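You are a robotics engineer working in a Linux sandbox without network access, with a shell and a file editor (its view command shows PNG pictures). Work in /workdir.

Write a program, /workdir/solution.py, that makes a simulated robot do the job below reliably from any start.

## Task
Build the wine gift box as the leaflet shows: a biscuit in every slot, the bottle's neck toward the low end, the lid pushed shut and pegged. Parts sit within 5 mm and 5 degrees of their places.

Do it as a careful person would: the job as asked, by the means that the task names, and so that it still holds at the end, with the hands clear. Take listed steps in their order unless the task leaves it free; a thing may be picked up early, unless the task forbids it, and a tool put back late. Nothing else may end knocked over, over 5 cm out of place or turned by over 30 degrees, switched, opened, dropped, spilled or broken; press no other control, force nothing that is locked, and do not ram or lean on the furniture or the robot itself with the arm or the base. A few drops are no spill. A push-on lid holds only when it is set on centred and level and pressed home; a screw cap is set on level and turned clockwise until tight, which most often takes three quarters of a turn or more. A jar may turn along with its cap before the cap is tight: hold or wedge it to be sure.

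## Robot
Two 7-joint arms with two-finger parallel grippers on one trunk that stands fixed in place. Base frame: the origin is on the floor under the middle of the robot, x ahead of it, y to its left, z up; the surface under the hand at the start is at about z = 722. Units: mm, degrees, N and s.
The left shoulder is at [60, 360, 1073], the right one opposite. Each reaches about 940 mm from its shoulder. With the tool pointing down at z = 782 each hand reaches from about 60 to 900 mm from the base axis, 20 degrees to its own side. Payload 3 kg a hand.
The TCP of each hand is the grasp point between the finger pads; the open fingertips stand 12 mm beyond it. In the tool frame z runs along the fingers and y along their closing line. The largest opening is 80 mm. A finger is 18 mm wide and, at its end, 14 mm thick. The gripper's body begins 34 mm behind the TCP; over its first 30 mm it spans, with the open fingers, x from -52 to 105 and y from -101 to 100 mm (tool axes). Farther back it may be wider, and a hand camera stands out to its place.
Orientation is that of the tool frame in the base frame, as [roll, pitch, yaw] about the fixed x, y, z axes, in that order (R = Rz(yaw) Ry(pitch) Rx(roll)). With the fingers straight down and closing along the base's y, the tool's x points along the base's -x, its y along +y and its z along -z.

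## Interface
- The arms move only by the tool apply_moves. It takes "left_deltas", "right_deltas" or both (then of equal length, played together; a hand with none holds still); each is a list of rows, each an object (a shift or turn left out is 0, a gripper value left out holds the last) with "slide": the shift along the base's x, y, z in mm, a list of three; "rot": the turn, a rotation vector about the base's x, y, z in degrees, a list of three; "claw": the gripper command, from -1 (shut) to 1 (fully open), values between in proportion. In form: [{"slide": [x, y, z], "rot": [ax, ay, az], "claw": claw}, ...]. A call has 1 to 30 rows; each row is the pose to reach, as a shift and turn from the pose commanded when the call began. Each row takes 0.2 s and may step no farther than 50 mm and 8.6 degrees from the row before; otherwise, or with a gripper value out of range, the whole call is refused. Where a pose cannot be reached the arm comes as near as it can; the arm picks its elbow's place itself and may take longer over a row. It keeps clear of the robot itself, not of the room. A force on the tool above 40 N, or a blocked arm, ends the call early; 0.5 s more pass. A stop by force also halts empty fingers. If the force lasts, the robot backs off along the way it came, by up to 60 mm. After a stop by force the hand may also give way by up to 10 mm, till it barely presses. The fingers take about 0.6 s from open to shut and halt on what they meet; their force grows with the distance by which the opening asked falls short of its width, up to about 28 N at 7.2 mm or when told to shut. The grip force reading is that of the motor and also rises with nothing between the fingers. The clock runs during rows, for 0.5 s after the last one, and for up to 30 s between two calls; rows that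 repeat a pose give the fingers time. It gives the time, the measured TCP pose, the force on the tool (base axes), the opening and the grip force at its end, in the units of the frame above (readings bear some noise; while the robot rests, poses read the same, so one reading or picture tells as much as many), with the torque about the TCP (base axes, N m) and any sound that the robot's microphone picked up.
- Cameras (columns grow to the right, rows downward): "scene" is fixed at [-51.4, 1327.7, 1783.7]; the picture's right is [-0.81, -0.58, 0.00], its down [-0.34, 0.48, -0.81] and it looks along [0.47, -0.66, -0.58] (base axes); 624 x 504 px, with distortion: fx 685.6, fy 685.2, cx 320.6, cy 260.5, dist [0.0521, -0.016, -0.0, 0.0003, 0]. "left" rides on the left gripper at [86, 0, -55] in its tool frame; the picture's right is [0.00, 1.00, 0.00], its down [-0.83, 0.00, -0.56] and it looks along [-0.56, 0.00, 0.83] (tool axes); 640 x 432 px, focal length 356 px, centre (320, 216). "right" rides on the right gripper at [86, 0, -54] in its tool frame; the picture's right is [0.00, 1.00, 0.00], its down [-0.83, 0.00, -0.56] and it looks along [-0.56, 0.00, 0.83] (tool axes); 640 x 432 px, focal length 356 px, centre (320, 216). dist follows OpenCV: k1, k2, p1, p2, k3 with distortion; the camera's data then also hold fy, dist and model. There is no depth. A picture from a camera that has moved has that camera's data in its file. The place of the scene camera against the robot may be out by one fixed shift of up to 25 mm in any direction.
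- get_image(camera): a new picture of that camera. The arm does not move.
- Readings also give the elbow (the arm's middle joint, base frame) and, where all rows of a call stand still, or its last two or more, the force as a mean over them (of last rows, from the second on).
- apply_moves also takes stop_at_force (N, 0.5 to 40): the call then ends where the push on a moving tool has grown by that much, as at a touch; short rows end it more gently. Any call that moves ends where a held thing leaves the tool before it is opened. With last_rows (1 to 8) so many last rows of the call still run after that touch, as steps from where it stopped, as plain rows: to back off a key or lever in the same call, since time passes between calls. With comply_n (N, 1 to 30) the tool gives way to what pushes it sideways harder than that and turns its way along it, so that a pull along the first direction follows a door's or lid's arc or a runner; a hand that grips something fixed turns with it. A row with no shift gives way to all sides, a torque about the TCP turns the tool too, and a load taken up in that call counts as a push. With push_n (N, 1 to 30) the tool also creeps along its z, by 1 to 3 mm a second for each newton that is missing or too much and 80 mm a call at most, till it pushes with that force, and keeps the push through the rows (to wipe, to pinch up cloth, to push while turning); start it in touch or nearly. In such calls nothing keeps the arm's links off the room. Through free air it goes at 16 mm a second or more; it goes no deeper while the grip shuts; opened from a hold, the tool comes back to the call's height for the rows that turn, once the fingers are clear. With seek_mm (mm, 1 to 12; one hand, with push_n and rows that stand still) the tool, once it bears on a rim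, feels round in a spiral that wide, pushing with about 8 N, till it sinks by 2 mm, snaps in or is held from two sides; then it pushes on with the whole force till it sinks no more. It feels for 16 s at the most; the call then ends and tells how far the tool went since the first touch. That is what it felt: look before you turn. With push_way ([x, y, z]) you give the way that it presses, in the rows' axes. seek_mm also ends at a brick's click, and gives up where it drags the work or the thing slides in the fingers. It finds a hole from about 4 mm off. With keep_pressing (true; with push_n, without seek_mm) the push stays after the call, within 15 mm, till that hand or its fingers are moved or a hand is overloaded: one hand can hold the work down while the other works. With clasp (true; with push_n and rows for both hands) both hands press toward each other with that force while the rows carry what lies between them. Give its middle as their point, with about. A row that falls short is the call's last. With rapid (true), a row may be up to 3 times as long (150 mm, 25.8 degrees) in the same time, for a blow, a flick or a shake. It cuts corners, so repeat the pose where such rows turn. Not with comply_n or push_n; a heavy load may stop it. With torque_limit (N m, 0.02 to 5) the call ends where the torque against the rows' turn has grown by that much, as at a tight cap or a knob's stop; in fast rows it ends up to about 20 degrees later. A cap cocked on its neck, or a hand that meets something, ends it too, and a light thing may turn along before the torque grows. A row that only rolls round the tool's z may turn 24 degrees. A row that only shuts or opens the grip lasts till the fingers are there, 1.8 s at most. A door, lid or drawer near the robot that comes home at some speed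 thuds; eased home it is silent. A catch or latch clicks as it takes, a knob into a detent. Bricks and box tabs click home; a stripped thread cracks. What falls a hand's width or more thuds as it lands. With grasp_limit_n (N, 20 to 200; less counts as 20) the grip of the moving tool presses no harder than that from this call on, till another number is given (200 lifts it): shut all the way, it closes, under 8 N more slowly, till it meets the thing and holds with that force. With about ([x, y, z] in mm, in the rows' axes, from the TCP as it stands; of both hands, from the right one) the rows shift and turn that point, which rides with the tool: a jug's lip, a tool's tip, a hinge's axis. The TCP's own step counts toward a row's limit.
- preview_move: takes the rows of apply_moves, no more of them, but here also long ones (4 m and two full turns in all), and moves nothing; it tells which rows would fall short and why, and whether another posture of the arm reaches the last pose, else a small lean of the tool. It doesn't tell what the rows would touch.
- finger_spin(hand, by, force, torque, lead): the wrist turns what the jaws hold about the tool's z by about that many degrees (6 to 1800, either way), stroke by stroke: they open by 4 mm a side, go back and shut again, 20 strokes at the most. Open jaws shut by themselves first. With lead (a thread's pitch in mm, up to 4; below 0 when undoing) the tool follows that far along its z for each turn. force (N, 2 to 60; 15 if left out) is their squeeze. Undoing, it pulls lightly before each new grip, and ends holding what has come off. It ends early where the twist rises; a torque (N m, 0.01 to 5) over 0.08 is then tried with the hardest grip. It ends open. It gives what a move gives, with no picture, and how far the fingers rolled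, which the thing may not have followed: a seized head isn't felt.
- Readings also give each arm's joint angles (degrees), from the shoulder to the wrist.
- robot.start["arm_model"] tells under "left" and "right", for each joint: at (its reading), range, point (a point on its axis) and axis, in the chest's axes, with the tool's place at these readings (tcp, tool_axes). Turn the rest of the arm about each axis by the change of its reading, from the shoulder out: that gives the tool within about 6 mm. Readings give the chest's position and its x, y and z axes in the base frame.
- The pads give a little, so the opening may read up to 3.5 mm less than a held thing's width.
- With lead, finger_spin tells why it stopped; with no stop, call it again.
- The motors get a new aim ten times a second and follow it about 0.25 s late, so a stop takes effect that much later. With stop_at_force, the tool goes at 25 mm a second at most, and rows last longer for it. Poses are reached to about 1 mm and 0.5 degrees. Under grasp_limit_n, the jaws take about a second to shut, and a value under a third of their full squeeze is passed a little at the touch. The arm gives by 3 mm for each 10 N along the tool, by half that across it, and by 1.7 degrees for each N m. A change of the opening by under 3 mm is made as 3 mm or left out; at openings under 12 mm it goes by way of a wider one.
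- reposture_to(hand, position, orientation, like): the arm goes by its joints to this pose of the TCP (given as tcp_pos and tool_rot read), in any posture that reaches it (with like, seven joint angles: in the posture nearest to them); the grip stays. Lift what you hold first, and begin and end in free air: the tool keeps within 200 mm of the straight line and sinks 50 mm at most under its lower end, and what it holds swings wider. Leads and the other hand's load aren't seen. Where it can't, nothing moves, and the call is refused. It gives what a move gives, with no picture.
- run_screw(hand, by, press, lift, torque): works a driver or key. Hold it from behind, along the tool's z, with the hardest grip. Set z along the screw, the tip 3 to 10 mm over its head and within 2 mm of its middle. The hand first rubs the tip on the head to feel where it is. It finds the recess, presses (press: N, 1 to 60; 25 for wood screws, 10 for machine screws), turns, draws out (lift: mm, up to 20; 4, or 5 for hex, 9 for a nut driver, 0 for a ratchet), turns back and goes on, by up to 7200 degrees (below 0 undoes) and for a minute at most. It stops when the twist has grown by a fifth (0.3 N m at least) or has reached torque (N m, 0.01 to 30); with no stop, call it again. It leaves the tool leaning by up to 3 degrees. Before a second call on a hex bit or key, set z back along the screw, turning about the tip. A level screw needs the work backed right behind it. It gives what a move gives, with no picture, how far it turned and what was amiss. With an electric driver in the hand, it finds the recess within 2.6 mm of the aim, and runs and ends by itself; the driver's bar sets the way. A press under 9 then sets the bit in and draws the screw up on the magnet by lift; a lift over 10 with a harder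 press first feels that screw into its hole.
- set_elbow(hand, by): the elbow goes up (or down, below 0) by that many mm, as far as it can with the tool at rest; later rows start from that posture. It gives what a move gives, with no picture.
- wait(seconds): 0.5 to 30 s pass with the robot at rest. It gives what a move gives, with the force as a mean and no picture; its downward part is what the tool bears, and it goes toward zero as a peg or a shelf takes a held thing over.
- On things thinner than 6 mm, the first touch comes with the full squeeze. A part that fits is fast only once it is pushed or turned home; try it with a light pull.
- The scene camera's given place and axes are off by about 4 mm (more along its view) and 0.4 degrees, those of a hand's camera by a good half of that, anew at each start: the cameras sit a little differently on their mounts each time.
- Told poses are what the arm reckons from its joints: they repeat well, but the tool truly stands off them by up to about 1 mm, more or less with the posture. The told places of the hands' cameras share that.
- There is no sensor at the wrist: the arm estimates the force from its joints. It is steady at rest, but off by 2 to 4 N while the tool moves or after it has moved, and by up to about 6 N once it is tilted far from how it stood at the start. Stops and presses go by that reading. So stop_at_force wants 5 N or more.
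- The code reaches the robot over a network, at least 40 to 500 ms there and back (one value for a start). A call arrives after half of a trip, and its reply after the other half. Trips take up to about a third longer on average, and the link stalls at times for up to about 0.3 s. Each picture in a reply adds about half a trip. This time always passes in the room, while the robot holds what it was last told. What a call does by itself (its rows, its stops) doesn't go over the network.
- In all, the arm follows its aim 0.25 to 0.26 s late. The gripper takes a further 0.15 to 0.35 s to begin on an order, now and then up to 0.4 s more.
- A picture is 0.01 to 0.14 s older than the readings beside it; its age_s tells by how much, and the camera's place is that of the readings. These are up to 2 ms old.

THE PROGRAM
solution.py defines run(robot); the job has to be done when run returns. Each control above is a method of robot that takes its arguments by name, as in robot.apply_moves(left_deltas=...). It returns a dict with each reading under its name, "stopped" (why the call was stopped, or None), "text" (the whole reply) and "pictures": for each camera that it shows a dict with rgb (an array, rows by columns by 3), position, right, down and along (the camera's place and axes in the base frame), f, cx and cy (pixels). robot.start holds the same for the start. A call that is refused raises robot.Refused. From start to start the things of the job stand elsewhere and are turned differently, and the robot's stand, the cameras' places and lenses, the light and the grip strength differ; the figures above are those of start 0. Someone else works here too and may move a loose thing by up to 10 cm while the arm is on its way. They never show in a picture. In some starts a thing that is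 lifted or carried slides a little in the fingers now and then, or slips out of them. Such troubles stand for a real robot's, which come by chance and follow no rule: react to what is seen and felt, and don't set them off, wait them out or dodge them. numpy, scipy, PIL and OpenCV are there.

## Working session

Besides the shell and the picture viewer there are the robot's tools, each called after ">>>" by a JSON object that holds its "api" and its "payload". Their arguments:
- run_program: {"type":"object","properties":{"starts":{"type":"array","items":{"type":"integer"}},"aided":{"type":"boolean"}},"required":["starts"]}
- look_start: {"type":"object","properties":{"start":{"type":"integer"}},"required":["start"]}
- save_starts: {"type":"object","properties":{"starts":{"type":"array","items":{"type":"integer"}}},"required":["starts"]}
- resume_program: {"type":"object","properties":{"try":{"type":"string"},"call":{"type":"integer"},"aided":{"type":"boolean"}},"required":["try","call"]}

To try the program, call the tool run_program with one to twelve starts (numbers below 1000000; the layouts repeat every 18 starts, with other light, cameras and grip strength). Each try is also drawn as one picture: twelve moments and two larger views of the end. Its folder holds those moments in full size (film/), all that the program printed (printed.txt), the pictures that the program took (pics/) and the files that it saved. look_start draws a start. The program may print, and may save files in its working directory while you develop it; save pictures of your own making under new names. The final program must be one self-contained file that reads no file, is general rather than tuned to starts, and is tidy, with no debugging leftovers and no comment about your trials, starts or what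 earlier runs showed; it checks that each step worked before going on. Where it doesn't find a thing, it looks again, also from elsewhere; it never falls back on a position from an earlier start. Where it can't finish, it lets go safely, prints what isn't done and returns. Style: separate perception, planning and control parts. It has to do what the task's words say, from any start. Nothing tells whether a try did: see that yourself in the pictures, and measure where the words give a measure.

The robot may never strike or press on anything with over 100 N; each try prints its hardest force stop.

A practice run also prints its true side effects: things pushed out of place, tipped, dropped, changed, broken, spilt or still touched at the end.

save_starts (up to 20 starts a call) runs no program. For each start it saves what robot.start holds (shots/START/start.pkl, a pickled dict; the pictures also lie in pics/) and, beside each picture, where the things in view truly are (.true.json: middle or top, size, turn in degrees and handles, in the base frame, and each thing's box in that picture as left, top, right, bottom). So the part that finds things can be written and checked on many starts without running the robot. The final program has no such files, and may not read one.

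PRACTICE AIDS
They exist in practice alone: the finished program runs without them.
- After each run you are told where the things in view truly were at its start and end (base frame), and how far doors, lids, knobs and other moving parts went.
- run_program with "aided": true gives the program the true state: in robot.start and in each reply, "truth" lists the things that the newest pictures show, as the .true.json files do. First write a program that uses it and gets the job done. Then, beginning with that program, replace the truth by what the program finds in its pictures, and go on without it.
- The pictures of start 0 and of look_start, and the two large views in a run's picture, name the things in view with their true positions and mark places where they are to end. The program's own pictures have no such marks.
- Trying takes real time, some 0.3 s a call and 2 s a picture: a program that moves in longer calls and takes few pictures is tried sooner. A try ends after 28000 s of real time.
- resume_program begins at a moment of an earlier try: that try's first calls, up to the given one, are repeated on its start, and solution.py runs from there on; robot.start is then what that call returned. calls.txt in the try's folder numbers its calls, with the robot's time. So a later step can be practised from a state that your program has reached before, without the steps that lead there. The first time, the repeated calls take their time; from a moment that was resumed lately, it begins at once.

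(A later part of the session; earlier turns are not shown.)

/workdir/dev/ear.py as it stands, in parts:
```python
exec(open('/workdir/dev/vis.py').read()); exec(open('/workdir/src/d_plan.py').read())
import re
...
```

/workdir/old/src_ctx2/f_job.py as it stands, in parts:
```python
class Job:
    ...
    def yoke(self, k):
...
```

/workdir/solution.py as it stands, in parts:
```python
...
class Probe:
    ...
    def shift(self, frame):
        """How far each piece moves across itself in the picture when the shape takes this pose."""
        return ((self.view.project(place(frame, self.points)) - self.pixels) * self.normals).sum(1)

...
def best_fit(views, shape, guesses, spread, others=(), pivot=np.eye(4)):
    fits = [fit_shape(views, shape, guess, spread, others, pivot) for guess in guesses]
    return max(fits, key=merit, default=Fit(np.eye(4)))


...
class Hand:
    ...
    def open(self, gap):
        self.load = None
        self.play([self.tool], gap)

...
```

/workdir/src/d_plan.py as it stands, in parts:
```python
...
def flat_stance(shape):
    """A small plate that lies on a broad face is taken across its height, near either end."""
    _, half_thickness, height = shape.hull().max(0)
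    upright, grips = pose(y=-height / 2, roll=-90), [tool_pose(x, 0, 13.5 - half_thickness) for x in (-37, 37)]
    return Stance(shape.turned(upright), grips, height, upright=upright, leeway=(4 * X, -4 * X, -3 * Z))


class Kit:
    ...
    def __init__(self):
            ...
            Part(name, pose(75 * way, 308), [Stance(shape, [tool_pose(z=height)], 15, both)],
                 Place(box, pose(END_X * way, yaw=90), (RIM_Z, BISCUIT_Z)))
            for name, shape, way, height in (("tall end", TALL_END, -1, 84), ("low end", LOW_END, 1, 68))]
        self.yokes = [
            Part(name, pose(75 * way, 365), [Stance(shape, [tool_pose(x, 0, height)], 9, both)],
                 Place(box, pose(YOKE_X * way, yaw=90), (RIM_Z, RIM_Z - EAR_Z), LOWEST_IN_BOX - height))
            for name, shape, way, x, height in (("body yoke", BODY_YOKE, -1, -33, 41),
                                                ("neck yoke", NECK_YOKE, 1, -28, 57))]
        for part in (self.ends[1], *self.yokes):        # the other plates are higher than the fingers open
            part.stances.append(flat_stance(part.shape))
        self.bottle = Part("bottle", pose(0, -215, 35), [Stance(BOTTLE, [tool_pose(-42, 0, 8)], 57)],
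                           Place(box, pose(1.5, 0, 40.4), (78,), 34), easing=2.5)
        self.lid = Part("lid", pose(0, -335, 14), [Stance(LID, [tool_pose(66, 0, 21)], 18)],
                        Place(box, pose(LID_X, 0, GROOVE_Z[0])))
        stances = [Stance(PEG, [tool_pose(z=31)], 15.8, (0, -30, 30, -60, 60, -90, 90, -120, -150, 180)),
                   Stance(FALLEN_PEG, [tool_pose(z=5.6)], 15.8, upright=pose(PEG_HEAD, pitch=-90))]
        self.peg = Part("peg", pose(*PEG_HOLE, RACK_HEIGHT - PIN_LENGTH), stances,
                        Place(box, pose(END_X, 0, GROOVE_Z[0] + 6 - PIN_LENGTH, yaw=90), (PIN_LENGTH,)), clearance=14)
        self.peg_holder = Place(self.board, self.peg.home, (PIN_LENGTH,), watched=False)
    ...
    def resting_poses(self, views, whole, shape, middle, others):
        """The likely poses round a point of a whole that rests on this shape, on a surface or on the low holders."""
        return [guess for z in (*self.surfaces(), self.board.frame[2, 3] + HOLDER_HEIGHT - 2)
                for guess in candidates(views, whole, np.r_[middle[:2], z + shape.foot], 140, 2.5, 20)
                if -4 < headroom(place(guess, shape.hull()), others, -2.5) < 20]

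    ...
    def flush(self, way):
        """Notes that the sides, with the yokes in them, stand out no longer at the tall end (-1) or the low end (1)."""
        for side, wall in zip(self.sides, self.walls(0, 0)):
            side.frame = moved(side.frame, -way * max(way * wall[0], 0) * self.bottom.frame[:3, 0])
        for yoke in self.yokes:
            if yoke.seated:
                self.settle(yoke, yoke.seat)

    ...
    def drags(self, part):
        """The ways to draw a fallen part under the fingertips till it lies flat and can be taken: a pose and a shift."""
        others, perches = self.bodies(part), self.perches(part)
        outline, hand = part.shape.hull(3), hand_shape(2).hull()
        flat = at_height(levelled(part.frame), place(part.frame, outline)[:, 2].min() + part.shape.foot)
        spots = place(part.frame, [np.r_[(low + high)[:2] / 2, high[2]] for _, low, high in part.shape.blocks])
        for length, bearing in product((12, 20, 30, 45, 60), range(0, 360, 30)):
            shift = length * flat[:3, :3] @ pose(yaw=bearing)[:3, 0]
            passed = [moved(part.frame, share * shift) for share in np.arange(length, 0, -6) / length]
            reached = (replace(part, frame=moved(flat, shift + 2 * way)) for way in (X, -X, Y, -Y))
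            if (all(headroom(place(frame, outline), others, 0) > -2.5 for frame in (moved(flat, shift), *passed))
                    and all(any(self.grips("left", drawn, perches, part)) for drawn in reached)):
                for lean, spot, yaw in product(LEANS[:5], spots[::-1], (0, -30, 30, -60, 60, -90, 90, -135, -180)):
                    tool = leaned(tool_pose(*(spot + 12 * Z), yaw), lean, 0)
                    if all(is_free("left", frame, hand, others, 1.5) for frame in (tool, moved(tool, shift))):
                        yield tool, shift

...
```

```bash
cd /workdir && cat src/h_job.py
```

```text
# ======================================================================================
# Control: the job
# ======================================================================================

class Job(Arms):
    def usable_grips(self, hand, part, places):
        """The clear grips with which the arm can take a part to one of the places, the best first."""
        for where, frame, grip in islice(self.kit.grips(hand.name, part, places), 80):
            taking, leaving = frame @ grip, self.kit.target(part, where, where.release) @ grip
            above = [moved(tool, 100 * Z) for tool in (taking, leaving)]
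            if hand.reaches([*crossing(hand.tool, above[0])[1:], taking, *crossing(*above), leaving]):
                yield where, frame, grip

    def line_up(self, hand, part, grip):
        """Measures a part from just above its grip; returns whether it is there."""
        for _ in range(3):
            guess = part.frame
            self.travel(hand, guess @ pose(z=35) @ grip, gap=part.opening)
            view = self.look(hand)
            hand.mount = view.mount = centred_on_fingers(view, hand.gap)
            spread = (5, 5, 1.5, 0, 0, 0 if part.shape is PEG else 3)
            if not (self.refit(part, [view], spread) or self.refit(part, [view.tinted()], spread, 0.6)):
                return False
            if norm(offset(guess, part.frame)) < 3.5:
                break
        return True

    def grasp(self, hand, part, grip):
        """Shuts the fingers on a part; returns whether they hold it."""
        goal, up = part.frame @ grip, part.frame[:3, 2]
        hand.move(moved(goal, 16 * up), speed=80)
        there = hand.touch(goal, 25, 12) < 2
        if there and part.fallen:
            hand.touch(moved(goal, -3 * up), 10, 8)
            hand.move(at_height(hand.tool, hand.actual[2, 3]), speed=20, rest=1)
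        if there and hand.close_on(part, grip):
            return True
        hand.open(part.opening)
        hand.move(moved(goal, 40 * up), speed=60)
        return False

    def pick(self, hand, part, places):
        """Takes a part up with a grip that suits one of the places; returns that place."""
        self.retire(self.right if hand is self.left else self.left)
        choice = next(self.usable_grips(hand, part, places), None)
        if choice is None:
            raise Mishap(f"there is no way to take the {part.name}")
        where, part.frame, grip = choice
        log("grip", part.name, v6(part.frame @ grip @ DOWN), v6(where.base.frame @ where.frame @ grip @ DOWN))  #D
        if not (self.line_up(hand, part, grip) and self.grasp(hand, part, grip)):
            raise Mishap(f"the {part.name} is not where it was thought to be")
        part.seated = False
        hand.rise(25, speed=45)
        return where

    def stand_up(self, hand, part):
        """Stands a fallen part on top of a side, from where it can be taken as usual."""
        Insertion(self, hand, self.pick(hand, part, self.kit.perches(part))).set_down()
        part.frame = part.frame @ part.stance.upright
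        self.find(part)
        if part.fallen:
            raise Mishap(f"the {part.name} has fallen over again")

    def empty(self, hand):
        """Sets down what a hand still holds, and lifts it clear."""
        if hand.load:
            Insertion(self, hand, self.kit.shelf(hand.load, hand.taken_from)).set_down()
        else:
            hand.rise(30)

    def put(self, part, where, hand=None, fitting=Insertion):
        """Takes a part to a place. After a mishap it is looked for, and taken again from where it has come to be."""
        kit, hand = self.kit, hand or self.left
        resting = part.frame
        for attempt in range(8):
            try:
                if attempt:
                    self.empty(hand)
                    if part in kit.biscuits:
                        self.pull_bottom()
                    self.find(part, [resting, kit.target(part, where)])
                    self.make_room(hand, part, where)
                    resting = part.frame
                if part.fallen:
                    self.stand_up(hand, part)
                    resting = part.frame
                if kit.in_place(part, where) or fitting(self, hand, self.pick(hand, part, [where])).run():
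                    return kit.settle(part, where)
                say(f"Trying again: the {part.name} is not seen in its place.")
            except Mishap as mishap:
                say(f"Trying again: {mishap}.")
        raise Trouble(f"the {part.name} could not be put in its place")

    def set_aside(self, part):
        self.put(part, self.kit.shelf(part, part.frame))

    def make_room(self, hand, part, where):
        """Sets aside what keeps the hand from a part, which may have been leaning on it."""
        for other in self.kit.hindrances(hand.name, part, where):
            self.set_aside(other)
            self.find(part)
        if part.fallen and not any(self.usable_grips(hand, part, self.kit.perches(part))):
            self.draw_clear(hand, part)

    def draw_clear(self, hand, part):
        """Presses the shut fingers on a fallen part and draws it to where there is room for them beside it."""
        for tool, shift in islice(self.kit.drags(part), 1):
            log("   drag", v6(tool @ DOWN), shift)  #D
            self.travel(hand, moved(tool, 20 * Z), gap=2)
            hand.touch(moved(tool, -4 * Z), 12, 7)
            pressing = at_height(hand.tool, hand.actual[2, 3] - 1.2)
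            hand.follow([pressing, moved(pressing, shift)], speed=12, stop_at_force=15)
            hand.rise(30)
            self.find(part)

    def clear_the_way(self):
        """Puts the peg in its holder if it hinders, and sets the near side down where it leaves room for the hand."""
        kit = self.kit
        if kit.peg_in_the_way():
            self.put(kit.peg, kit.peg_holder)
        self.set_aside(kit.sides[1])

    def pull_bottom(self):
        """Draws the loose bottom near with the open fingers behind its far edge."""
        kit, hand, bottom = self.kit, self.left, self.kit.bottom
        hook = tool_pose(-12, HALF_WIDTH + 15, 3, 90, -15)
        for _ in range(3):
            if norm(kit.pull()) < 3:
                return
            self.travel(hand, moved(bottom.frame @ hook, 40 * Z), gap=80)
            if self.recognise(bottom, self.look(hand)):
                start, pull = bottom.frame @ hook, kit.pull()
                hand.move(moved(start, 15 * Z), speed=80)
                if hand.touch(start, 25, 12) < 3:
                    hand.touch(moved(start, pull + 6.5 * unit(pull)), 20, 15)
                    kit.relocate(bottom, moved(bottom.frame, pull))
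                hand.move(moved(hand.tool, -5 * unit(pull)), moved(hand.tool, 50 * Z - 5 * unit(pull)), speed=80)
            self.face(hand, bottom.frame[:3, 3], 0, 60, 200)
            if not self.recognise(bottom, self.look(hand)):
                self.find(bottom)

    def square_sides(self):
        """Pushes sides that have crept along the box back flush with the bottom; returns whether any had."""
        crept = np.array([wall[0] for wall in self.kit.walls(0, 0)])
        log("   crept", crept)  #D
        ways = [way for way in (-1, 1) if (way * crept).max() > 3]
        for way in ways:
            self.brace(way)
            self.unbrace()
        return bool(ways)

    def fill(self, part):
        """Puts a part between the sides."""
        self.square_sides()
        self.put(part, part.seat)

    def shut_lid(self):
        """Takes the started lid by its handle with the left hand, which reaches farther, and pushes it home."""
        kit, hand, lid = self.kit, self.left, self.kit.lid
        for attempt in range(5):
            out = kit.misfit(lid, lid.seat)[0]
            if abs(out) < 0.6 + 0.25 * attempt:
                return kit.settle(lid, lid.seat)
            grips = (leaned(tool_pose(22, 0, 21, 180), lean) for lean in (0, 12, 25))
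            grip = next((one for one in grips if hand.reaches(self.path(hand, hand.tool, lid.frame @ one))), None)
            if grip is None:
                break
            self.travel(hand, moved(lid.frame @ grip, 35 * Z), gap=lid.opening)
            if self.grasp(hand, lid, grip):
                with suppress(Mishap):
                    hand.touch(moved(hand.tool, -out * kit.bottom.frame[:3, 0]), 25, 12)
                hand.open(lid.opening)
                hand.rise(40)
            self.see_shut_lid()
            if attempt == 0 and self.square_sides():
                self.see_shut_lid()
        raise Trouble("the lid does not shut")

    def inspect(self):
        """Checks that the parts which show from above are still in their places on the finished box."""
        kit = self.kit
        views = list(islice(self.look_round(kit.lid.frame[:3, 3], 290), 3))
        for part in (*kit.sides, kit.ends[0], kit.lid, kit.peg):
            spread = (5, 3, 2, 1, 1, 0 if part is kit.peg else 1)
            if not (self.refit(part, views, spread, 0.3) and kit.in_place(part, part.seat)):
                raise Trouble(f"the {part.name} is not seen in its place on the finished box")

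    def steps(self):
        kit = self.kit
        return [("survey", self.survey), ("clear", self.clear_the_way), ("pull", self.pull_bottom),
                *((part.name, partial(self.put, part, part.seat)) for part in (*kit.biscuits, *kit.sides)),
                *((part.name, partial(self.fill, part)) for part in (*kit.ends, *kit.yokes, kit.bottle)),
                ("start lid", partial(self.put, kit.lid, kit.lid_started, self.right, LidFeed)),
                ("shut lid", self.shut_lid), ("peg", partial(self.put, kit.peg, kit.peg.seat)),
                ("last check", self.inspect)]

    def perform(self, step):
        """Does a step, anew if a hand is stopped on the way."""
        for _ in range(2):
            try:
                return step()
            except Mishap as mishap:
                say(f"Trying again: {mishap}.")
                self.stand_clear()
        step()

    def stand_clear(self):
        for hand in (self.left, self.right):
            with suppress(Trouble, hand.robot.Refused):
                if hand.load:
                    self.empty(hand)
                self.retire(hand)


def run(robot):
    job = Job(robot)
    steps = job.steps()
    try:
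        while steps:
            job.perform(steps[0][1])
            del steps[0]
        say("The box is built.")
    except (Trouble, robot.Refused) as trouble:
        say(f"Stopped: {trouble}. Not done: {', '.join(name for name, _ in steps)}.")
    job.stand_clear()
```

```bash
cd /workdir && cat src/f_eyes.py
```

```text
# ======================================================================================
# Control: both arms, and looking with their cameras
# ======================================================================================

RESTS = {"left": tool_pose(480, 420, 1000), "right": tool_pose(480, -300, 1000, yaw=30)}
OVERVIEWS = [tool_pose(x, y, 1030, lean=12) for x, y in ((640, 450), (640, 30), (640, 240), (590, -110), (640, 680))]
MOUTH_VIEWS = [tool_pose(55, 0, 140, 0, -10), tool_pose(90, -50, 140, 90, -10)]     # in the box's frame
END_VIEWS = [tool_pose(114, 0, 135, 180), tool_pose(150, -10, 135, 125)]
CALIBRATION_VIEWS = [(0, 70, 230), (0, 56, 170), (0, 35, 200), (45, 60, 190), (85, 60, 190), (85, 80, 200),
                     (-45, 60, 190), (-90, 40, 200), (-90, 65, 190), (-150, 75, 220)]


class Arms:
    """Moves the hands over the kit and keeps what is known of the kit up to date."""

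    def __init__(self, robot):
        self.left, self.right = Hand(robot, "left"), Hand(robot, "right")
        self.kit = Kit()

    def path(self, hand, start, goal, gap=0.0):
        clearance = hand.load.clearance if hand.load else 14.0
        return route(hand.hull(gap), start, goal, self.kit.bodies(hand.load), clearance)

    def travel(self, hand, goal, gap=None):
        pace = dict(speed=hand.load.pace, turn=25) if hand.load else {}
        hand.move(*self.path(hand, hand.tool, goal, gap or 0.0), gap=gap, rest=2, **pace)

    def retire(self, hand):
        if norm(difference(hand.tool, RESTS[hand.name])) > 10:
            self.travel(hand, RESTS[hand.name])

    def face(self, hand, target, bearing, elevation, distance):
        """Turns a camera on a point; returns whether the arm reaches so far."""
        goal = viewpoint(hand.mount, target, bearing, elevation, distance)
        goal = moved(goal, Z * max(0, 15 - headroom(place(goal, hand.hull(80)), self.kit.bodies(hand.load), 10)))
        if not (within_reach(hand.name, goal) and hand.reaches(self.path(hand, hand.tool, goal))):
            return False
        self.travel(hand, goal, gap=None if hand.load else 80)
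        return True

    def look(self, hand):
        picture = hand.picture()
        keep(self, hand, picture)  #D
        hands = [(hand_shape(each.gap, margin=2), each.actual) for each in (self.left, self.right)]
        return View(picture, hand.actual, hand.mount, hands)

    def look_round(self, target, distance):
        """Pictures of a point by the left camera, from one side after another."""
        bearing = np.degrees(np.arctan2(*(target - SHOULDERS["left"])[1::-1]))
        for turn, elevations in ((0, (65, 45)), (50, (60, 45)), (-50, (60, 45)), (90, (75,)), (-90, (75,))):
            if any(self.face(self.left, target, bearing + turn, elevation, distance) for elevation in elevations):
                yield self.look(self.left)

    def survey(self):
        """Finds the board, the bottom and the peg, and calibrates the left camera on the bottom."""
        kit, hand = self.kit, self.left
        self.retire(self.right)
        views, delivered = [], kit.as_delivered()
        for goal in OVERVIEWS:
            hand.move(at_height(hand.tool, max(hand.tool[2, 3], 1000)), goal, rest=2)
            views.append(self.look(hand))
            if len(views) > 1:
                middle = np.array([650, 150, TABLE_Z + BOARD_THICKNESS])
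                guesses = candidates(views, delivered, middle, 400, 5, 2, tops_only=True)
                fit = best_fit(views, delivered, guesses, (10, 10, 10, 0, 0, 2))
                show("kit", fit)  #D
                if fit.good(0.45, 200):
                    break
        else:
            raise Trouble("the parts board was not found")
        kit.lay_out(fit.frame)
        if not self.refit(kit.bottom, views, (8, 8, 6, 0, 0, 3)):
            self.find(kit.bottom)
        views += self.calibrate()
        for view in views:
            view.mount = hand.mount
        bottom = kit.bottom.frame
        kit.lay_out(fit_shape(views, delivered, fit.frame, (10, 10, 10, 0, 0, 1)).frame)
        kit.bottom.frame = bottom
        log("board", v6(kit.board.frame), "bottom", v6(bottom), "mount", v6(hand.mount))  #D
        self.find_peg(views)
        self.calibrate_right()

    def calibrate(self):
        bottom, hand = self.kit.bottom, self.left
        middle = bottom.frame[:3, 3] - 20 * X
        views = [self.look(hand) for angles in CALIBRATION_VIEWS if self.face(hand, middle, *angles)]
        for spread in ((10, 10, 10, 0.6, 0.6, 2), (2, 2, 2, 0.3, 0.3, 0.5)):
            fits = [fit_shape([view], BOTTOM, bottom.frame, spread, self.kit.bodies(bottom)) for view in views]
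            fits = [fit for fit in fits if fit.good(0.6, 30)]
            if len(fits) < 5:
                raise Trouble("the bottom was not seen well enough")
            hand.mount, bottom.frame = calibrate(hand.mount, fits)
            for view in views:
                view.mount = hand.mount
        for fit in fits: show("cal", fit, bottom.frame)  #D
        return views

    def calibrate_right(self):
        """Finds the right camera's mount from a picture of the bottom."""
        hand, bottom = self.right, self.kit.bottom
        self.retire(self.left)
        for bearing, elevation in ((55, 45), (35, 55), (75, 45)):
            if self.face(hand, bottom.frame[:3, 3], bearing, elevation, 260):
                view = self.look(hand)
                if self.register(view, bottom, 10):
                    hand.mount = view.mount
                    return self.retire(hand)
        raise Trouble("the right camera does not see the bottom")

    def refit(self, part, views, spread, support=0.45, firm=False):
        """Fits a part, with all that is seated on it, near where it is thought to be; returns whether it is there."""
        whole, others = self.kit.assembly(part, firm)
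        fit = fit_shape(views, whole, part.frame, spread, others)
        show(part.name, fit, part.frame); truth(part.name.split()[-1])  #D
        if fit.good(support):
            self.kit.relocate(part, fit.frame)
        return fit.good(support)

    def recognise(self, base, view):
        """Fits the bottom or the board to one view, farther off as well if it is not seen clearly near by."""
        near, far = (5, 5, 1.5, 0, 0, 2), (25, 25, 1.5, 0, 0, 6)
        return any(self.refit(base, [view], *terms) for terms in ((near, 0.6), (far, 0.6), (near, 0.45)))

    def refit_sides(self, views, along=3.0):
        for side in self.kit.sides:
            self.refit(side, views, (along, 1, 0.5, 1.5, 0.2, 0.5))

    def register(self, view, base, spread, firm=False):
        """Corrects a view's camera so that it sees the base where that is thought to be."""
        whole, others = self.kit.assembly(base, firm)
        fit = fit_shape([view], whole, base.frame, (spread, spread, spread, 0.6, 0.6, 0.6), others)
        show("register", fit, base.frame)  #D
        if fit.good(0.4, 25):
            view.mount = inv(view.tool) @ base.frame @ inv(fit.frame) @ view.camera
        return fit.good(0.4, 25)

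    def search(self, views, part, middle, hints):
        """For each of a part's stances its best fit round a point, or at one of the hinted poses."""
        kit = self.kit
        whole, others = kit.assembly(part)
        if part in kit.biscuits:
            surfaces = [*kit.surfaces(), *(hint[2, 3] - BISCUIT.foot for hint in hints)]
            known = [other.frame for other in kit.biscuits if other is not part]
            return biscuit_fits(views, middle, surfaces, known, others)
        resting = kit.resting_poses(views, whole, part.shape, middle, others)
        leaning = [hint @ pose(roll=roll) for hint in hints for roll in (0, -11, 11)]
        fits = [max(best_fit(views, whole, resting, (4, 4, 4, 3, 2, 4), others),
                    best_fit(views, whole, leaning, (6, 6, 4, 6, 3, 3), others), key=merit)]
        for flat in (stance.shape for stance in part.stances[1:]):
            lying = best_fit(views, flat, kit.resting_poses(views, flat, flat, middle, others), (4, 4, 5, 14, 8, 4), others)
            propped = [moved(lying.frame, rise * Z) @ pose(roll=roll) for rise in (0, 8) for roll in (-20, 20, 40)]
            fits.append(max(lying, best_fit(views, flat, propped, (4, 6, 6, 12, 6, 4), others), key=merit))
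        return fits

    def find(self, part, hints=()):
        """Looks for a part that is not where it was thought to be: round there, and then round each hinted pose."""
        kit, hints = self.kit, [part.frame, *hints]
        self.retire(self.right)
        if part is kit.peg:
            return self.find_peg([], hints)
        part.fallen = False
        for middle in (hint[:3, 3] for hint in hints):
            views = []
            for view in self.look_round(np.r_[middle[:2], kit.surfaces()[2]], 290):
                views.append(view)
                fits = self.search(views, part, middle, hints) if len(views) > 1 else [Fit(part.frame)]
                for fit in fits * (len(views) > 1): show("find " + part.name, fit)  #D
                if len(views) > 1: truth(part.name.split()[-1])  #D
                fit = max(fits, key=merit)
                if fit.good(0.6, 16) or fit.good(0.35 if part is kit.bottom else 0.5, 150):
                    part.fallen = fit is not fits[0]
                    return kit.relocate(part, part.alike(fit.frame, part.frame))
        raise Trouble(f"the {part.name} was not found")

    def red_places(self, views):
        """The points where these views, and then new overviews, show something of the peg's colour."""
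        kit, hand = self.kit, self.left
        for goal in [None, *OVERVIEWS]:
            if goal is not None:
                self.travel(hand, goal, gap=80)
                views = [self.look(hand)]
            spots = [spot for view in views for spot in red_spots(view, kit.board.frame[2, 3] + PEG_HEAD)
                     if not view.hidden(spot[None], [(BOTTLE, kit.bottle.frame)])[0]]
            while spots:
                spot = max(spots, key=lambda one: sum(norm(one - other) < 20 for other in spots))
                yield np.median([other for other in spots if norm(spot - other) < 20], axis=0)
                spots = [other for other in spots if norm(spot - other) >= 20]

    def find_peg(self, views, hints=()):
        """Looks for the peg under each hinted pose and then wherever its colour shows; measures it from near by."""
        kit, peg = self.kit, self.kit.peg
        others, points = kit.bodies(peg), [hint[:3, 3] for hint in hints]
        under = [point - headroom(point[None], others, 0) * Z for point in points]
        surfaces = [*kit.surfaces(), *(point[2] for point in (*points, *under))]
        for middle in chain(under, self.red_places(views)):
            standing, lying = peg_fits(list(islice(self.look_round(middle, 170), 2)), middle, surfaces, others)
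            show("peg", standing); show("peg lying", lying); truth("peg")  #D
            fit = max(standing, lying, key=merit)
            if fit.good(0.55, 12):
                peg.frame, peg.fallen = fit.frame, fit is lying
                return
        raise Trouble("the peg was not found")

    def see_box(self, tools):
        """Measures the box and its sides from these poses of the left hand, in the box's frame; returns the views."""
        kit, hand = self.kit, self.left
        goals, views = [kit.bottom.frame @ tool for tool in tools], []
        for goal in sorted(goals, key=lambda tool: norm(difference(hand.tool, tool))):
            self.travel(hand, goal, gap=80)
            views.append(self.look(hand))
        (whole, others), near = kit.assembly(kit.bottom), (6, 5, 1.5, 0, 0, 2)
        along = [kit.bottom.frame @ pose(x) for x in range(-40, 41, 20)]
        dragged = best_fit(views, whole, along, (12, *near[1:]), others)
        if dragged.good() and merit(dragged) > 1.25 * merit(fit_shape(views, whole, kit.bottom.frame, near, others)):
            show("DRAGGED", dragged, kit.bottom.frame)  #D
            kit.relocate(kit.bottom, dragged.frame)
        if not self.refit(kit.bottom, views, near, firm=True):
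            self.find(kit.bottom)
        views = [view for view in views if self.register(view, kit.bottom, 2, firm=True)]
        self.refit_sides(views, along=6)
        return views

    def see_lid(self):
        """Measures the lid at the mouth of its grooves, or part of the way in."""
        kit, lid = self.kit, self.kit.lid
        views, tilted = self.see_box(MOUTH_VIEWS), [lid.frame @ pose(pitch=pitch) for pitch in (0, -4, 4, -8)]
        fit = track(views, LID, lid.frame, (5, 5, 5, 1, 1.5, 1.5), tilted, (12, 6, 10, 1, 3, 2), kit.bodies(lid),
                    pose(-LID_HALF_LENGTH, 0, 6))
        show("lid", fit, lid.frame); truth("lid"); log("   lid in box", offset(kit.target(lid, lid.seat), fit.frame))  #D
        if not fit.good(0.45):
            raise Mishap("the lid is not seen")
        lid.frame = fit.frame

    def see_shut_lid(self):
        """Measures how far the lid stands out over the low end."""
        kit, lid = self.kit, self.kit.lid
        views = self.see_box(END_VIEWS)
        lid.frame = kit.target(lid, lid.seat) @ pose(kit.misfit(lid, lid.seat)[0])
        if not self.refit(lid, views, (20, 1.5, 0.3, 0, 0, 0.4), 0.35):
            self.see_lid()
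        log("   lid in box", offset(kit.target(lid, lid.seat), lid.frame))  #D

    def brace(self, way):
        """Pushes the sides flush with the open left fingers, at the tall end (-1) or the low end (1), and stays."""
        kit, hand = self.kit, self.left
        flush = kit.bottom.frame @ tool_pose(way * (HALF_LENGTH + 9.3), 0, 72, 90 + 90 * way)
        beside = flush @ pose(12)
        self.travel(hand, moved(beside, 40 * Z), gap=80)
        if hand.touch(beside, 25, 12) < 3 and hand.touch(flush, 12, 12) < 1.5:
            kit.flush(way)

    def unbrace(self):
        self.left.move(self.left.tool @ pose(6), moved(self.left.tool @ pose(6), 45 * Z), speed=50)
```

```bash
cd /workdir && cat src/g_fitting.py src/e_hand.py
```

```text
# ======================================================================================
# Control: fitting a held part
# ======================================================================================

HOVER, PAST_GATE = 5.0, 5.0
EAR_SLIDE = [(-2.5, 1.7, 6), (0.7, 1.7, 6), (2.5, -1.7, 6), (4, 0.3, 5), (7, 0, 0)]     # depth, shift aside, tilt
DODGES = [(0, 0), *((0.27 * np.sqrt(k) * np.cos(2.4 * k), 0.27 * np.sqrt(k) * np.sin(2.4 * k)) for k in range(24))]


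class Insertion:
    """Takes the part in a hand to its place and lowers it in, past each rim or slot, measuring as it goes."""

    def __init__(self, arms, hand, where):
        self.arms, self.kit, self.hand, self.part, self.where = arms, arms.kit, hand, hand.load, where
        self.anchor = None      # the base's pose, as seen from over the place
        self.watched = False    # whether the right camera looks on
        self.sight = None       # that camera's pose in the base's frame
        self.smooth = True      # whether the part went all the way down

    def run(self):
        """Returns whether the part is seen in its place afterwards."""
        if self.where.gates:
            self.approach()
            for gate in self.where.gates:
                self.pass_gate(gate)
            self.let_go()
        else:
            self.set_down()
        seen = self.see_result()
        for _ in range(2):
            if seen and self.part in self.kit.yokes and self.kit.heights(self.part, self.where).max() > 4:
                self.press_down()
                seen = self.see_result()
        self.arms.retire(self.arms.right)
        return seen and self.smooth and self.kit.in_place(self.part, self.where)

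    def tool_at(self, rise, dodge=(0, 0)):
        dodged = pose(*dodge, yaw=self.where.swing * dodge[0])
        return self.kit.target(self.part, self.where, rise) @ dodged @ inv(self.hand.hold)

    def lowest(self):
        """The height over its place down to which the hand can take the part."""
        points = place(self.tool_at(0), hand_shape(self.part.letting_go).hull())
        return max(self.where.release, 1 - headroom(points, self.kit.bodies(self.part), -1.5))

    def set_down(self):
        """Lowers the part by feel onto a surface."""
        self.arms.travel(self.hand, self.tool_at(self.part.clearance))
        self.hand.touch(self.tool_at(-3), 20, 8)
        self.let_go()

    def let_go(self):
        self.hand.open(self.part.letting_go)
        self.part.frame = self.kit.target(self.part, self.where)
        if self.part.fallen:
            self.hand.move(self.hand.tool @ pose(z=-22), speed=40)
        self.hand.rise(50 + self.where.release)

    @property
    def blind(self):
        """Whether the held part hides its place from the hand's own camera."""
        return self.hand.load is self.kit.bottle

    def approach(self):
        """Brings the part over its place, which is looked for anew if it has been moved."""
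        arms, base = self.arms, self.where.base
        for _ in range(3):
            arms.travel(self.hand, self.tool_at(self.where.gates[0] + self.part.clearance))
            if self.blind or arms.recognise(base, arms.look(self.hand)):
                self.anchor = base.frame
                if self.where.watched:
                    self.post_watch()
                if self.part in self.kit.sides:
                    self.sight_along()
                if not self.blind or self.sight is not None:
                    return
            arms.find(base)
        raise Mishap(f"the place of the {self.part.name} is not seen")

    def post_watch(self):
        """Points the right camera at the face of the part."""
        target = self.kit.target(self.part, self.where, self.where.gates[0] / 2 + 10)[:3, 3]
        across = heading(self.hand.tool @ DOWN)
        bearing = min((wrapped(across + turn) for turn in (-90, 90)), key=lambda angle: abs(angle - 55))
        bearing += np.clip(55 - bearing, -12, 55)
        self.watched = any(self.arms.face(self.arms.right, target, bearing + turn, 24, distance)
                           for distance in (290, 340) for turn in (0, -15))
        self.watch()

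    def sight_along(self):
        """Measures how a long part is turned about the tool's axis, which the hand's own camera sees best."""
        hand, part, pads = self.hand, self.part, inv(self.hand.hold)
        view = self.arms.look(hand)
        fit = fit_shape([view], part.shape, part.frame, (0, 1, 0, 0, 0, 0.8), self.kit.bodies(part), pads)
        log("   sighted", offset(hand.actual, fit.frame @ pads), f"{fit.matched:.0f}/{fit.visible}")  #D
        if fit.good(0.4):
            hand.hold = pose(yaw=np.clip(offset(hand.actual, fit.frame @ pads)[5], -0.5, 0.5)) @ hand.hold

    def pass_gate(self, gate):
        """Tries the measured aim and then small dodges round it; from the last gate the part goes on down."""
        for dodge in DODGES:
            self.aim(gate + HOVER, dodge)
            if self.lowest() > gate - PAST_GATE:
                raise Mishap(f"the {self.part.name} has slid too far in the fingers")
            if self.gets_past(gate, dodge) and (gate != self.where.gates[-1] or self.gets_home(dodge)):
                return
        raise Mishap(f"the {self.part.name} does not go in")

    def shift_to(self, goal):
        """Goes up first, or down last and by feel."""
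        hand = self.hand
        sinking = hand.tool[2, 3] > goal[2, 3] + 1.5
        level = (hand.tool if sinking else goal)[2, 3]
        hand.move(at_height(hand.tool, level), at_height(goal, level), speed=30, turn=15, rest=1)
        if sinking:
            hand.touch(goal, 25, 8)

    def aim(self, rise, dodge):
        self.shift_to(self.tool_at(rise, dodge))
        for _ in range(3):
            self.watch()
            miss = difference(self.hand.tool, self.tool_at(rise, dodge))
            log("   miss", miss)  #D
            self.shift_to(self.tool_at(rise, dodge))
            if norm(miss) < 3:
                break

    def gets_past(self, gate, dodge):
        """A part that is caught either stops the hand or turns between the fingers."""
        if self.part in self.kit.yokes and gate < RIM_Z:
            short = self.slide_ears_in(gate, dodge)
        else:
            short = self.hand.touch(self.tool_at(gate - PAST_GATE, dodge), 12, 8)
        at = offset(self.kit.target(self.part, self.where, gate), self.part.frame)  #D
        if short < 2.5 and self.watched:
            self.watch()
        through = short < 2.5 and self.kit.heights(self.part, self.where).max() < gate - 2
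        log("   attempt", self.part.name.replace(" ", "_"), gate, int(through), *at.round(2), round(short, 1), *(self.kit.heights(self.part, self.where) - gate).round(1), *np.round(dodge, 2), *np.round([(lambda f, n: f[1] - n[1])(*self.kit.walls(self.where.frame[0, 3], 90))] if self.kit.sides[1].seated else [0], 2))  #D
        return through

    def slide_ears_in(self, gate, dodge):
        """Dips one edge of a yoke's ears into the grooves and slides it along till the other edge drops in, too."""
        def tool_at(depth, aside, tilt):
            ears = self.kit.target(self.part, self.where, gate - depth) @ pose(dodge[0], dodge[1] + aside, EAR_Z, tilt)
            return ears @ pose(z=-EAR_Z) @ inv(self.hand.hold)

        self.hand.move(tool_at(*EAR_SLIDE[0]), speed=20, turn=12, rest=1)
        *via, goal = (tool_at(*stage) for stage in EAR_SLIDE[1:])
        return self.hand.touch(goal, 4, 13, via)

    def gets_home(self, dodge):
        goal = self.tool_at(self.lowest() or -1.5, np.add(dodge, (0, self.where.snug)))
        short = self.hand.touch(goal, 15, 8)
        log("   short", round(short, 1), "lowest", round(self.lowest(), 1))  #D
        self.smooth = short < 4.5
        return self.smooth or not self.watched

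    def press_down(self):
        """Presses the shut fingers on the higher horn of a yoke that has jammed in its grooves."""
        kit, hand = self.kit, self.hand
        horn = 35 * np.sign(np.subtract(*kit.heights(self.part, self.where)))
        goal = kit.target(self.part, self.where) @ tool_pose(horn, 0, LOWEST_IN_BOX)
        goal = min((goal, goal @ pose(yaw=180)), key=lambda tool: norm(difference(hand.tool, tool)))
        hand.move(at_height(goal, hand.tool[2, 3]), speed=60, gap=0, rest=3)
        hand.touch(goal, 25, 10)
        hand.rise(50 + self.where.release)
        hand.open(self.part.letting_go)

    def see_base(self):
        """Measures what the part is put on; returns the pictures, the right camera's last."""
        arms, base = self.arms, self.where.base
        views = [arms.look(arms.left)]
        self.kit.relocate(base, self.anchor)
        if not self.blind and not arms.refit(base, views, (1.5, 1.5, 0.5, 0, 0, 0.5), 0.6):
            arms.refit(base, views, (5, 5, 1.5, 0, 0, 2), 0.7)
            self.anchor = base.frame
        if self.watched:
            view = arms.look(arms.right)
            if self.sight is not None:
                view.mount = inv(view.tool) @ base.frame @ self.sight
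            if (self.sight is not None and arms.register(view, base, 1.2)) or arms.register(view, base, 3.5):
                self.sight = inv(base.frame) @ view.camera
                views.append(view)
        return views

    def watch(self):
        """Measures the held part against its place. Between the pads it may slide and turn, but not move aside."""
        kit, hand, part, base = self.kit, self.hand, self.part, self.where.base
        views, others, pads = self.see_base(), kit.bodies(part), inv(hand.hold)
        if part in (*kit.ends, *kit.yokes):
            self.arms.refit_sides(views)
        if len(views) == 1:
            fit = fit_shape(views, part.shape, part.frame, (1.5, 0, 1, 0, 0.5, 0), others, pads)
        else:
            pitches = () if part is kit.peg else (0, -8, 8, -16, 16)    # too little of it shows for a wide search
            turned = [hand.actual @ pose(pitch=pitch) @ hand.hold for pitch in pitches]
            fit = track(views, part.shape, part.frame, (3, 0, 3, 0, 4, 0), turned, (12, 0, 14, 0, 5, 0), others, pads)
        log("   held", offset(hand.actual, fit.frame @ pads), f"{fit.matched:.0f}/{fit.visible}"); truth(part.name.split()[-1])  #D
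        if fit.good(0.4):
            part.frame, hand.hold = fit.frame, inv(hand.actual) @ fit.frame
        fit = fit_shape(views[1:], part.shape, part.frame, (1.5, 1, 1.5, 0, 0, 0), others, inv(hand.hold))
        if fit.good(0.6):
            aside = offset(hand.actual, fit.frame @ inv(hand.hold))[1]
            log("   aside", round(aside, 2))  #D
            kit.relocate(base, moved(base.frame, -aside * hand.actual[:3, 1]))

    def see_result(self):
        """Measures where the part has come to rest; returns whether it is seen there."""
        kit, part = self.kit, self.part
        views = self.see_base() if self.where.gates else [self.arms.look(self.hand)]
        goal = kit.target(part, self.where)
        spread = np.array([4, 3, 4, 2, 2, 2 * (part is not kit.peg)])
        jammed = [goal @ pose(z=9, pitch=pitch) for pitch in (-5, 0, 5) if part in kit.yokes]
        fit = track(views, part.shape, goal, 0.4 * spread, [goal, *jammed], 1.5 * spread, kit.bodies(part))
        show("seated " + part.name, fit, goal); truth(part.name.split()[-1])  #D
        part.frame = fit.frame if fit.good(0.4, 6) else goal
        return fit.good(0.4, 6)


class LidFeed:
    """Feeds the lid in the right hand into the sides' grooves, while the left hand backs the sides."""

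    def __init__(self, arms, hand, where):
        self.arms, self.kit, self.hand, self.where = arms, arms.kit, hand, where

    def lid_at(self, depth, dodge=(0, 0)):
        """The lid's pose with its front edge this far past the sides' ends."""
        far, near = self.kit.walls(HALF_LENGTH, GROOVE_Z[0])
        x = max(far[0], near[0]) + LID_HALF_LENGTH - depth
        return self.kit.bottom.frame @ pose(x, (far[1] + near[1]) / 2 + dodge[0], GROOVE_Z[0] + 0.6 + dodge[1])

    def run(self):
        """Returns whether the lid is seen in its grooves afterwards."""
        arms, hand, lid = self.arms, self.hand, self.kit.lid
        arms.travel(hand, self.lid_at(-20) @ inv(hand.hold))
        for _ in range(4):
            self.aim()
            arms.brace(-1)
            fed = any(self.enter(dodge) for dodge in DODGES[:9]) and self.slide(LID_STARTED) < 18
            if not fed:
                self.slide(-8)
            arms.unbrace()
            if fed:
                arms.retire(arms.left)
                hand.open(lid.opening)
                hand.rise(50)
                arms.retire(hand)
                arms.see_lid()
                return self.kit.in_place(lid, self.where)
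        self.slide(-30)
        raise Mishap("the lid does not go into its grooves")

    def aim(self):
        hand = self.hand
        for _ in range(3):
            self.arms.see_lid()
            hand.hold = inv(hand.actual) @ self.kit.lid.frame
            goal = self.lid_at(-8) @ inv(hand.hold)
            miss = difference(hand.tool, goal)
            log("   miss", miss)  #D
            hand.move(goal, speed=20, turn=5, rest=2)
            if norm(miss) < 2.5:
                break

    def enter(self, dodge):
        """One try at the mouth of the grooves; the lid is drawn back if it meets anything."""
        hand, front = self.hand, -LID_HALF_LENGTH * X
        outward = self.kit.bottom.frame[:3, 0]
        hand.steer(place(hand.hold, front), place(self.lid_at(-2, dodge), front))
        outside = hand.tool
        log("   lid attempt", place(inv(self.lid_at(0)) @ self.kit.lid.frame, front) - front, offset(self.lid_at(0), self.kit.lid.frame)[3:])  #D
        if hand.touch(moved(outside, -14 * outward), 10, 8) < 3:
            return True
        hand.move(moved(outside, 3 * outward), speed=30, rest=2)
        return False

    def slide(self, depth):
        """Slides the lid bit by bit, giving way to the grooves each time; returns how far it stays from this depth."""
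        hand, lid = self.hand, self.kit.lid
        for _ in range(8):
            rest = offset(lid.frame, self.lid_at(depth))[0]
            if abs(rest) < 3:
                break
            hand.touch(moved(hand.eased, np.clip(rest, -27, 27) * self.kit.bottom.frame[:3, 0]), 25, 12)
        return abs(offset(lid.frame, self.lid_at(depth))[0])


# ======================================================================================
# Control: one hand
# ======================================================================================

ROW_TIME, ROWS_PER_CALL = 0.2, 30
LAG_NOISE = np.array([0.8, 0.8, 1.2, 0.25, 0.25, 0.25])
ALONG_PADS = np.array([1, 0, 1, 0, 1, 0])       # the shifts and the turn that a part can make between the pads


class Trouble(Exception):
    """The job cannot go on."""


class Mishap(Trouble):
    """A step went wrong in a way that another try may mend."""


class Hand:
    """Moves one hand. It keeps the pose that it has commanded, tool, and the one that the arm reports, actual."""

    def __init__(self, robot, name):
        self.robot, self.name = robot, name
        self.load = None            # the part in the fingers
        self.hold = np.eye(4)       # its pose in the tool's frame
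        self.taken_from = None      # its pose before that
        self.reading = robot.start
        self.tool = self.actual
        self.mount = inv(self.tool) @ camera_pose(robot.start["pictures"][name])

    def note(self, reply):
        self.reading = {**self.reading, **reply}
        if self.load:
            self.load.frame = self.actual @ self.hold

    @property
    def actual(self):
        return pose(*self.reading[self.name + "_tcp_pos"], *self.reading[self.name + "_tool_rot"])

    @property
    def eased(self):
        """The commanded pose, shifted as far as the hand is held off it."""
        lag = difference(self.tool, self.actual)[:3]
        return moved(self.tool, lag - np.clip(lag, -0.6, 0.6))

    @property
    def gap(self):
        return self.reading[self.name + "_finger_gap"]

    def hull(self, gap=0.0):
        """Points on the hand and on its load, in the tool's frame."""
        points = hand_shape(max(gap, self.gap)).hull()
        return np.r_[points, place(self.hold, self.load.shape.hull())] if self.load else points

    def rows(self, frames):
        rows, turn = [], np.zeros(3)
        for frame in frames:
            shift, rot = np.split(difference(self.tool, frame), 2)
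            turn = min((rot, rot - 360 * unit(rot)), key=lambda option: norm(option - turn))
            rows.append({"slide": shift.tolist(), "rot": turn.tolist()})
        return rows

    def reaches(self, goals):
        """Whether the arm can follow these poses, with a little to spare."""
        rows = self.rows([moved(goal, 4 * X) for goal in goals])
        return "fall short" not in self.robot.preview_move(**{self.name + "_deltas": rows})["text"]

    def play(self, frames, gap=None, **options):
        """Runs one call through these poses; returns whether the hand got to the last."""
        rows = self.rows(frames)
        if gap is not None:
            rows[0]["claw"] = float(np.clip(gap / 40 - 1, -1, 1))
        self.note(self.robot.apply_moves(**{self.name + "_deltas": rows}, **options))
        text, step = self.reading["text"], difference(self.tool, frames[-1])
        arrived = not self.reading["stopped"] and "out of reach" not in text
        if arrived:
            self.tool = frames[-1]
        elif "row's line" in text and norm(step[3:]) < 0.5:
            way = unit(step[:3])
            self.tool = moved(self.tool, way * (difference(self.tool, self.actual)[:3] @ way))
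        else:
            self.tool = self.actual
        trace(self, rows, options)  #D
        if self.load and self.gap < max(0.4 * self.load.width, self.load.width - 6):
            part, self.load = self.load, None
            part.frame = levelled(part.frame)
            raise Mishap(f"the {part.name} slipped out of the fingers")
        return arrived

    def follow(self, goals, speed=200.0, turn=40.0, rest=0, gap=None, **options):
        """Moves through the poses on straight lines; returns whether the hand got to the last."""
        path = [self.tool]
        for goal in goals:
            start = path[-1]
            step = difference(start, goal)
            count = int(np.ceil(max(norm(step[:3]) / speed, norm(step[3:]) / turn, 1e-3) / ROW_TIME))
            paces = np.r_[0.3, 0.7, np.ones(count - 2), 0.7, 0.3] if count > 2 else np.ones(count)
            path += [moved(start, share * step) for share in np.cumsum(paces) / paces.sum()]
        path += path[-1:] * rest
        return all(self.play(path[first:first + ROWS_PER_CALL], gap if first == 1 else None, **options)
                   for first in range(1, len(path), ROWS_PER_CALL))

    def move(self, *goals, **options):
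        """Moves through free air."""
        if not self.follow(goals, **options):
            raise Mishap(f"the {self.name} hand was stopped: {self.reading['stopped'] or 'out of reach'}")
        lag = difference(self.tool, self.actual)
        self.tool = moved(self.tool, lag - np.clip(lag, -LAG_NOISE, LAG_NOISE))

    def rise(self, height, speed=70.0):
        self.move(moved(self.tool, height * Z), speed=speed, rest=1)

    def touch(self, goal, speed, force, via=()):
        """Moves slowly till the force is met; returns how far the hand stays short of the goal."""
        way = unit(difference(self.tool, goal)[:3])
        self.follow([*via, goal], speed=speed, turn=8.0, stop_at_force=force)
        return difference(self.actual, goal)[:3] @ way

    def steer(self, point, goal):
        """Shifts the hand till, by the readings, a point that rides with the tool is at the goal."""
        for _ in range(4):
            miss = goal - place(self.actual, point)
            if norm(miss) < 0.45:
                break
            self.move(moved(self.tool, miss), speed=20, rest=2)

    def open(self, gap):
        self.load = None
        self.play([self.tool], gap)

    def close_on(self, part, grip):
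        """Shuts the fingers, which centre a part between their pads; returns whether they hold it."""
        any(self.play([self.tool], 0.0) for _ in range(3))
        self.play([self.tool] * 2)
        if -3.6 <= self.gap - part.width <= 1.5 and self.gap > 0.45 * part.width:
            self.load, self.taken_from = part, part.frame
            self.hold = nudge(offset(self.actual, part.frame @ grip) * ALONG_PADS) @ inv(grip)
        return self.load is part

    def picture(self):
        self.note(self.robot.get_image(camera=self.name))
        return self.reading["pictures"][self.name]
```

```bash
cd /workdir && python3 - <<'E'
import re
p='src/d_plan.py'; s=open(p).read()
s=s.replace("""        for part in (self.ends[1], *self.yokes):        # the other plates are higher than the fingers open
            part.stances.append(flat_stance(part.shape))
""","""        for yoke in self.yokes:
            yoke.stances.append(flat_stance(yoke.shape))
""")
s=s.replace('''"""A small plate that lies on a broad face is taken across its height, near either end."""''','''"""A yoke that lies on a broad face is taken across its height, near either end."""''')
s=s.replace('''"""The ways to draw a fallen part under the fingertips till it lies flat and can be taken: a pose and a shift."""''','''"""The poses and shifts that draw a fallen part under the fingertips till it lies flat and can be taken."""''')
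open(p,'w').write(s)
p='src/f_eyes.py'; s=open(p).read()
s=s.replace("""            lying = best_fit(views, flat, kit.resting_poses(views, flat, flat, middle, others), (4, 4, 5, 14, 8, 4), others)
""","""            resting = kit.resting_poses(views, flat, flat, middle, others)
            lying = best_fit(views, flat, resting, (4, 4, 5, 14, 8, 4), others)
""")
open(p,'w').write(s)
E
python3 dev/build.py final && awk 'length>120{print FILENAME": "FNR": "length}' solution.py; wc -l solution.py; cat dev/x_drop.py; cat dev/build.py
```

```text
1996 lines
1996 solution.py
import zlib as _z
_PLAN = {}
_jinit = Job.__init__
def _init(job, robot):
    global STOP
    rng = np.random.default_rng(_z.crc32(np.asarray(robot.start['pictures']['left']['rgb']).tobytes()))
    names, STOP = _GROUPS[rng.integers(len(_GROUPS))]
    for n in names: _PLAN.setdefault(n, []).append(round(rng.uniform(*_WHEN), 1))
    say('plan', _PLAN); _jinit(job, robot)
Job.__init__ = _init
_play = Hand.play
_close = Hand.close_on
def _close_on(h, part, grip):
    r = _close(h, part, grip)
    h.left_s = _PLAN[part.name].pop(0) if r and _PLAN.get(part.name) and not getattr(h, 'just', None) is part else None
    h.just = None
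    return r
Hand.close_on = _close_on
def _dplay(h, frames, gap=None, **o):
    p = h.load
    if p and getattr(h, 'left_s', None) is not None and not o:
        k = max(int(h.left_s / 0.2), 0)
        if k < len(frames):
            h.left_s = None; h.just = p
            rows = h.rows(frames[:k + 4]); rows[k]['claw'] = (p.width + 5) / 40 - 1
            h.note(h.robot.apply_moves(**{h.name + '_deltas': rows})); h.tool = h.actual
            log('   DROP', p.name, v6(p.frame))
            return _play(h, [h.tool], 0.0)
        h.left_s -= 0.2 * len(frames) + 0.5
    return _play(h, frames, gap, **o)
Hand.play = _dplay
_WHEN=(1.0,5)
_GROUPS=[(['near side','tall end','bottle','peg'],None),(['far side','body yoke','lid','peg'],None),(['low end','neck yoke','bottle','peg'],None),(['neck yoke','lid','peg'],None)]
"""build.py [final] | build.py [resume RUN LABEL] [stop LABEL] [extra FILE]"""
import sys,glob,re,pickle
a=sys.argv[1:]
src=''.join(open(f).read() for f in sorted(glob.glob('/workdir/src/*.py')))
if 'final' in a:
    src=''.join(l for l in src.splitlines(True) if not l.rstrip().endswith('#D')); src=re.sub(r'\bsay\(','print(',src)
else:
    res=None
    if 'resume' in a:
        run,label=a[a.index('resume')+1:][:2]; d=glob.glob(f'/workdir/runs/{run}*')[0]
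        res=[c for c in pickle.load(open(d+'/checks.pkl','rb')) if c['label']==label][0]; res['arm_model']=None; print('resume',d.split('/')[-1],'call',res['call'])
    src+='\n'+open('/workdir/dev/debug.py').read()+f"\nRESUME={res!r}\nSTOP={(a[a.index('stop')+1] if 'stop' in a else None)!r}\n"
    src+="_run=run\n"
    if 'extra' in a: src+=open(a[a.index('extra')+1]).read()
    src+="def run(robot): dev_run(robot,_run)\n"
open('/workdir/solution.py','w').write(src); compile(src,'solution.py','exec'); print(len(src.splitlines()),'lines')
```

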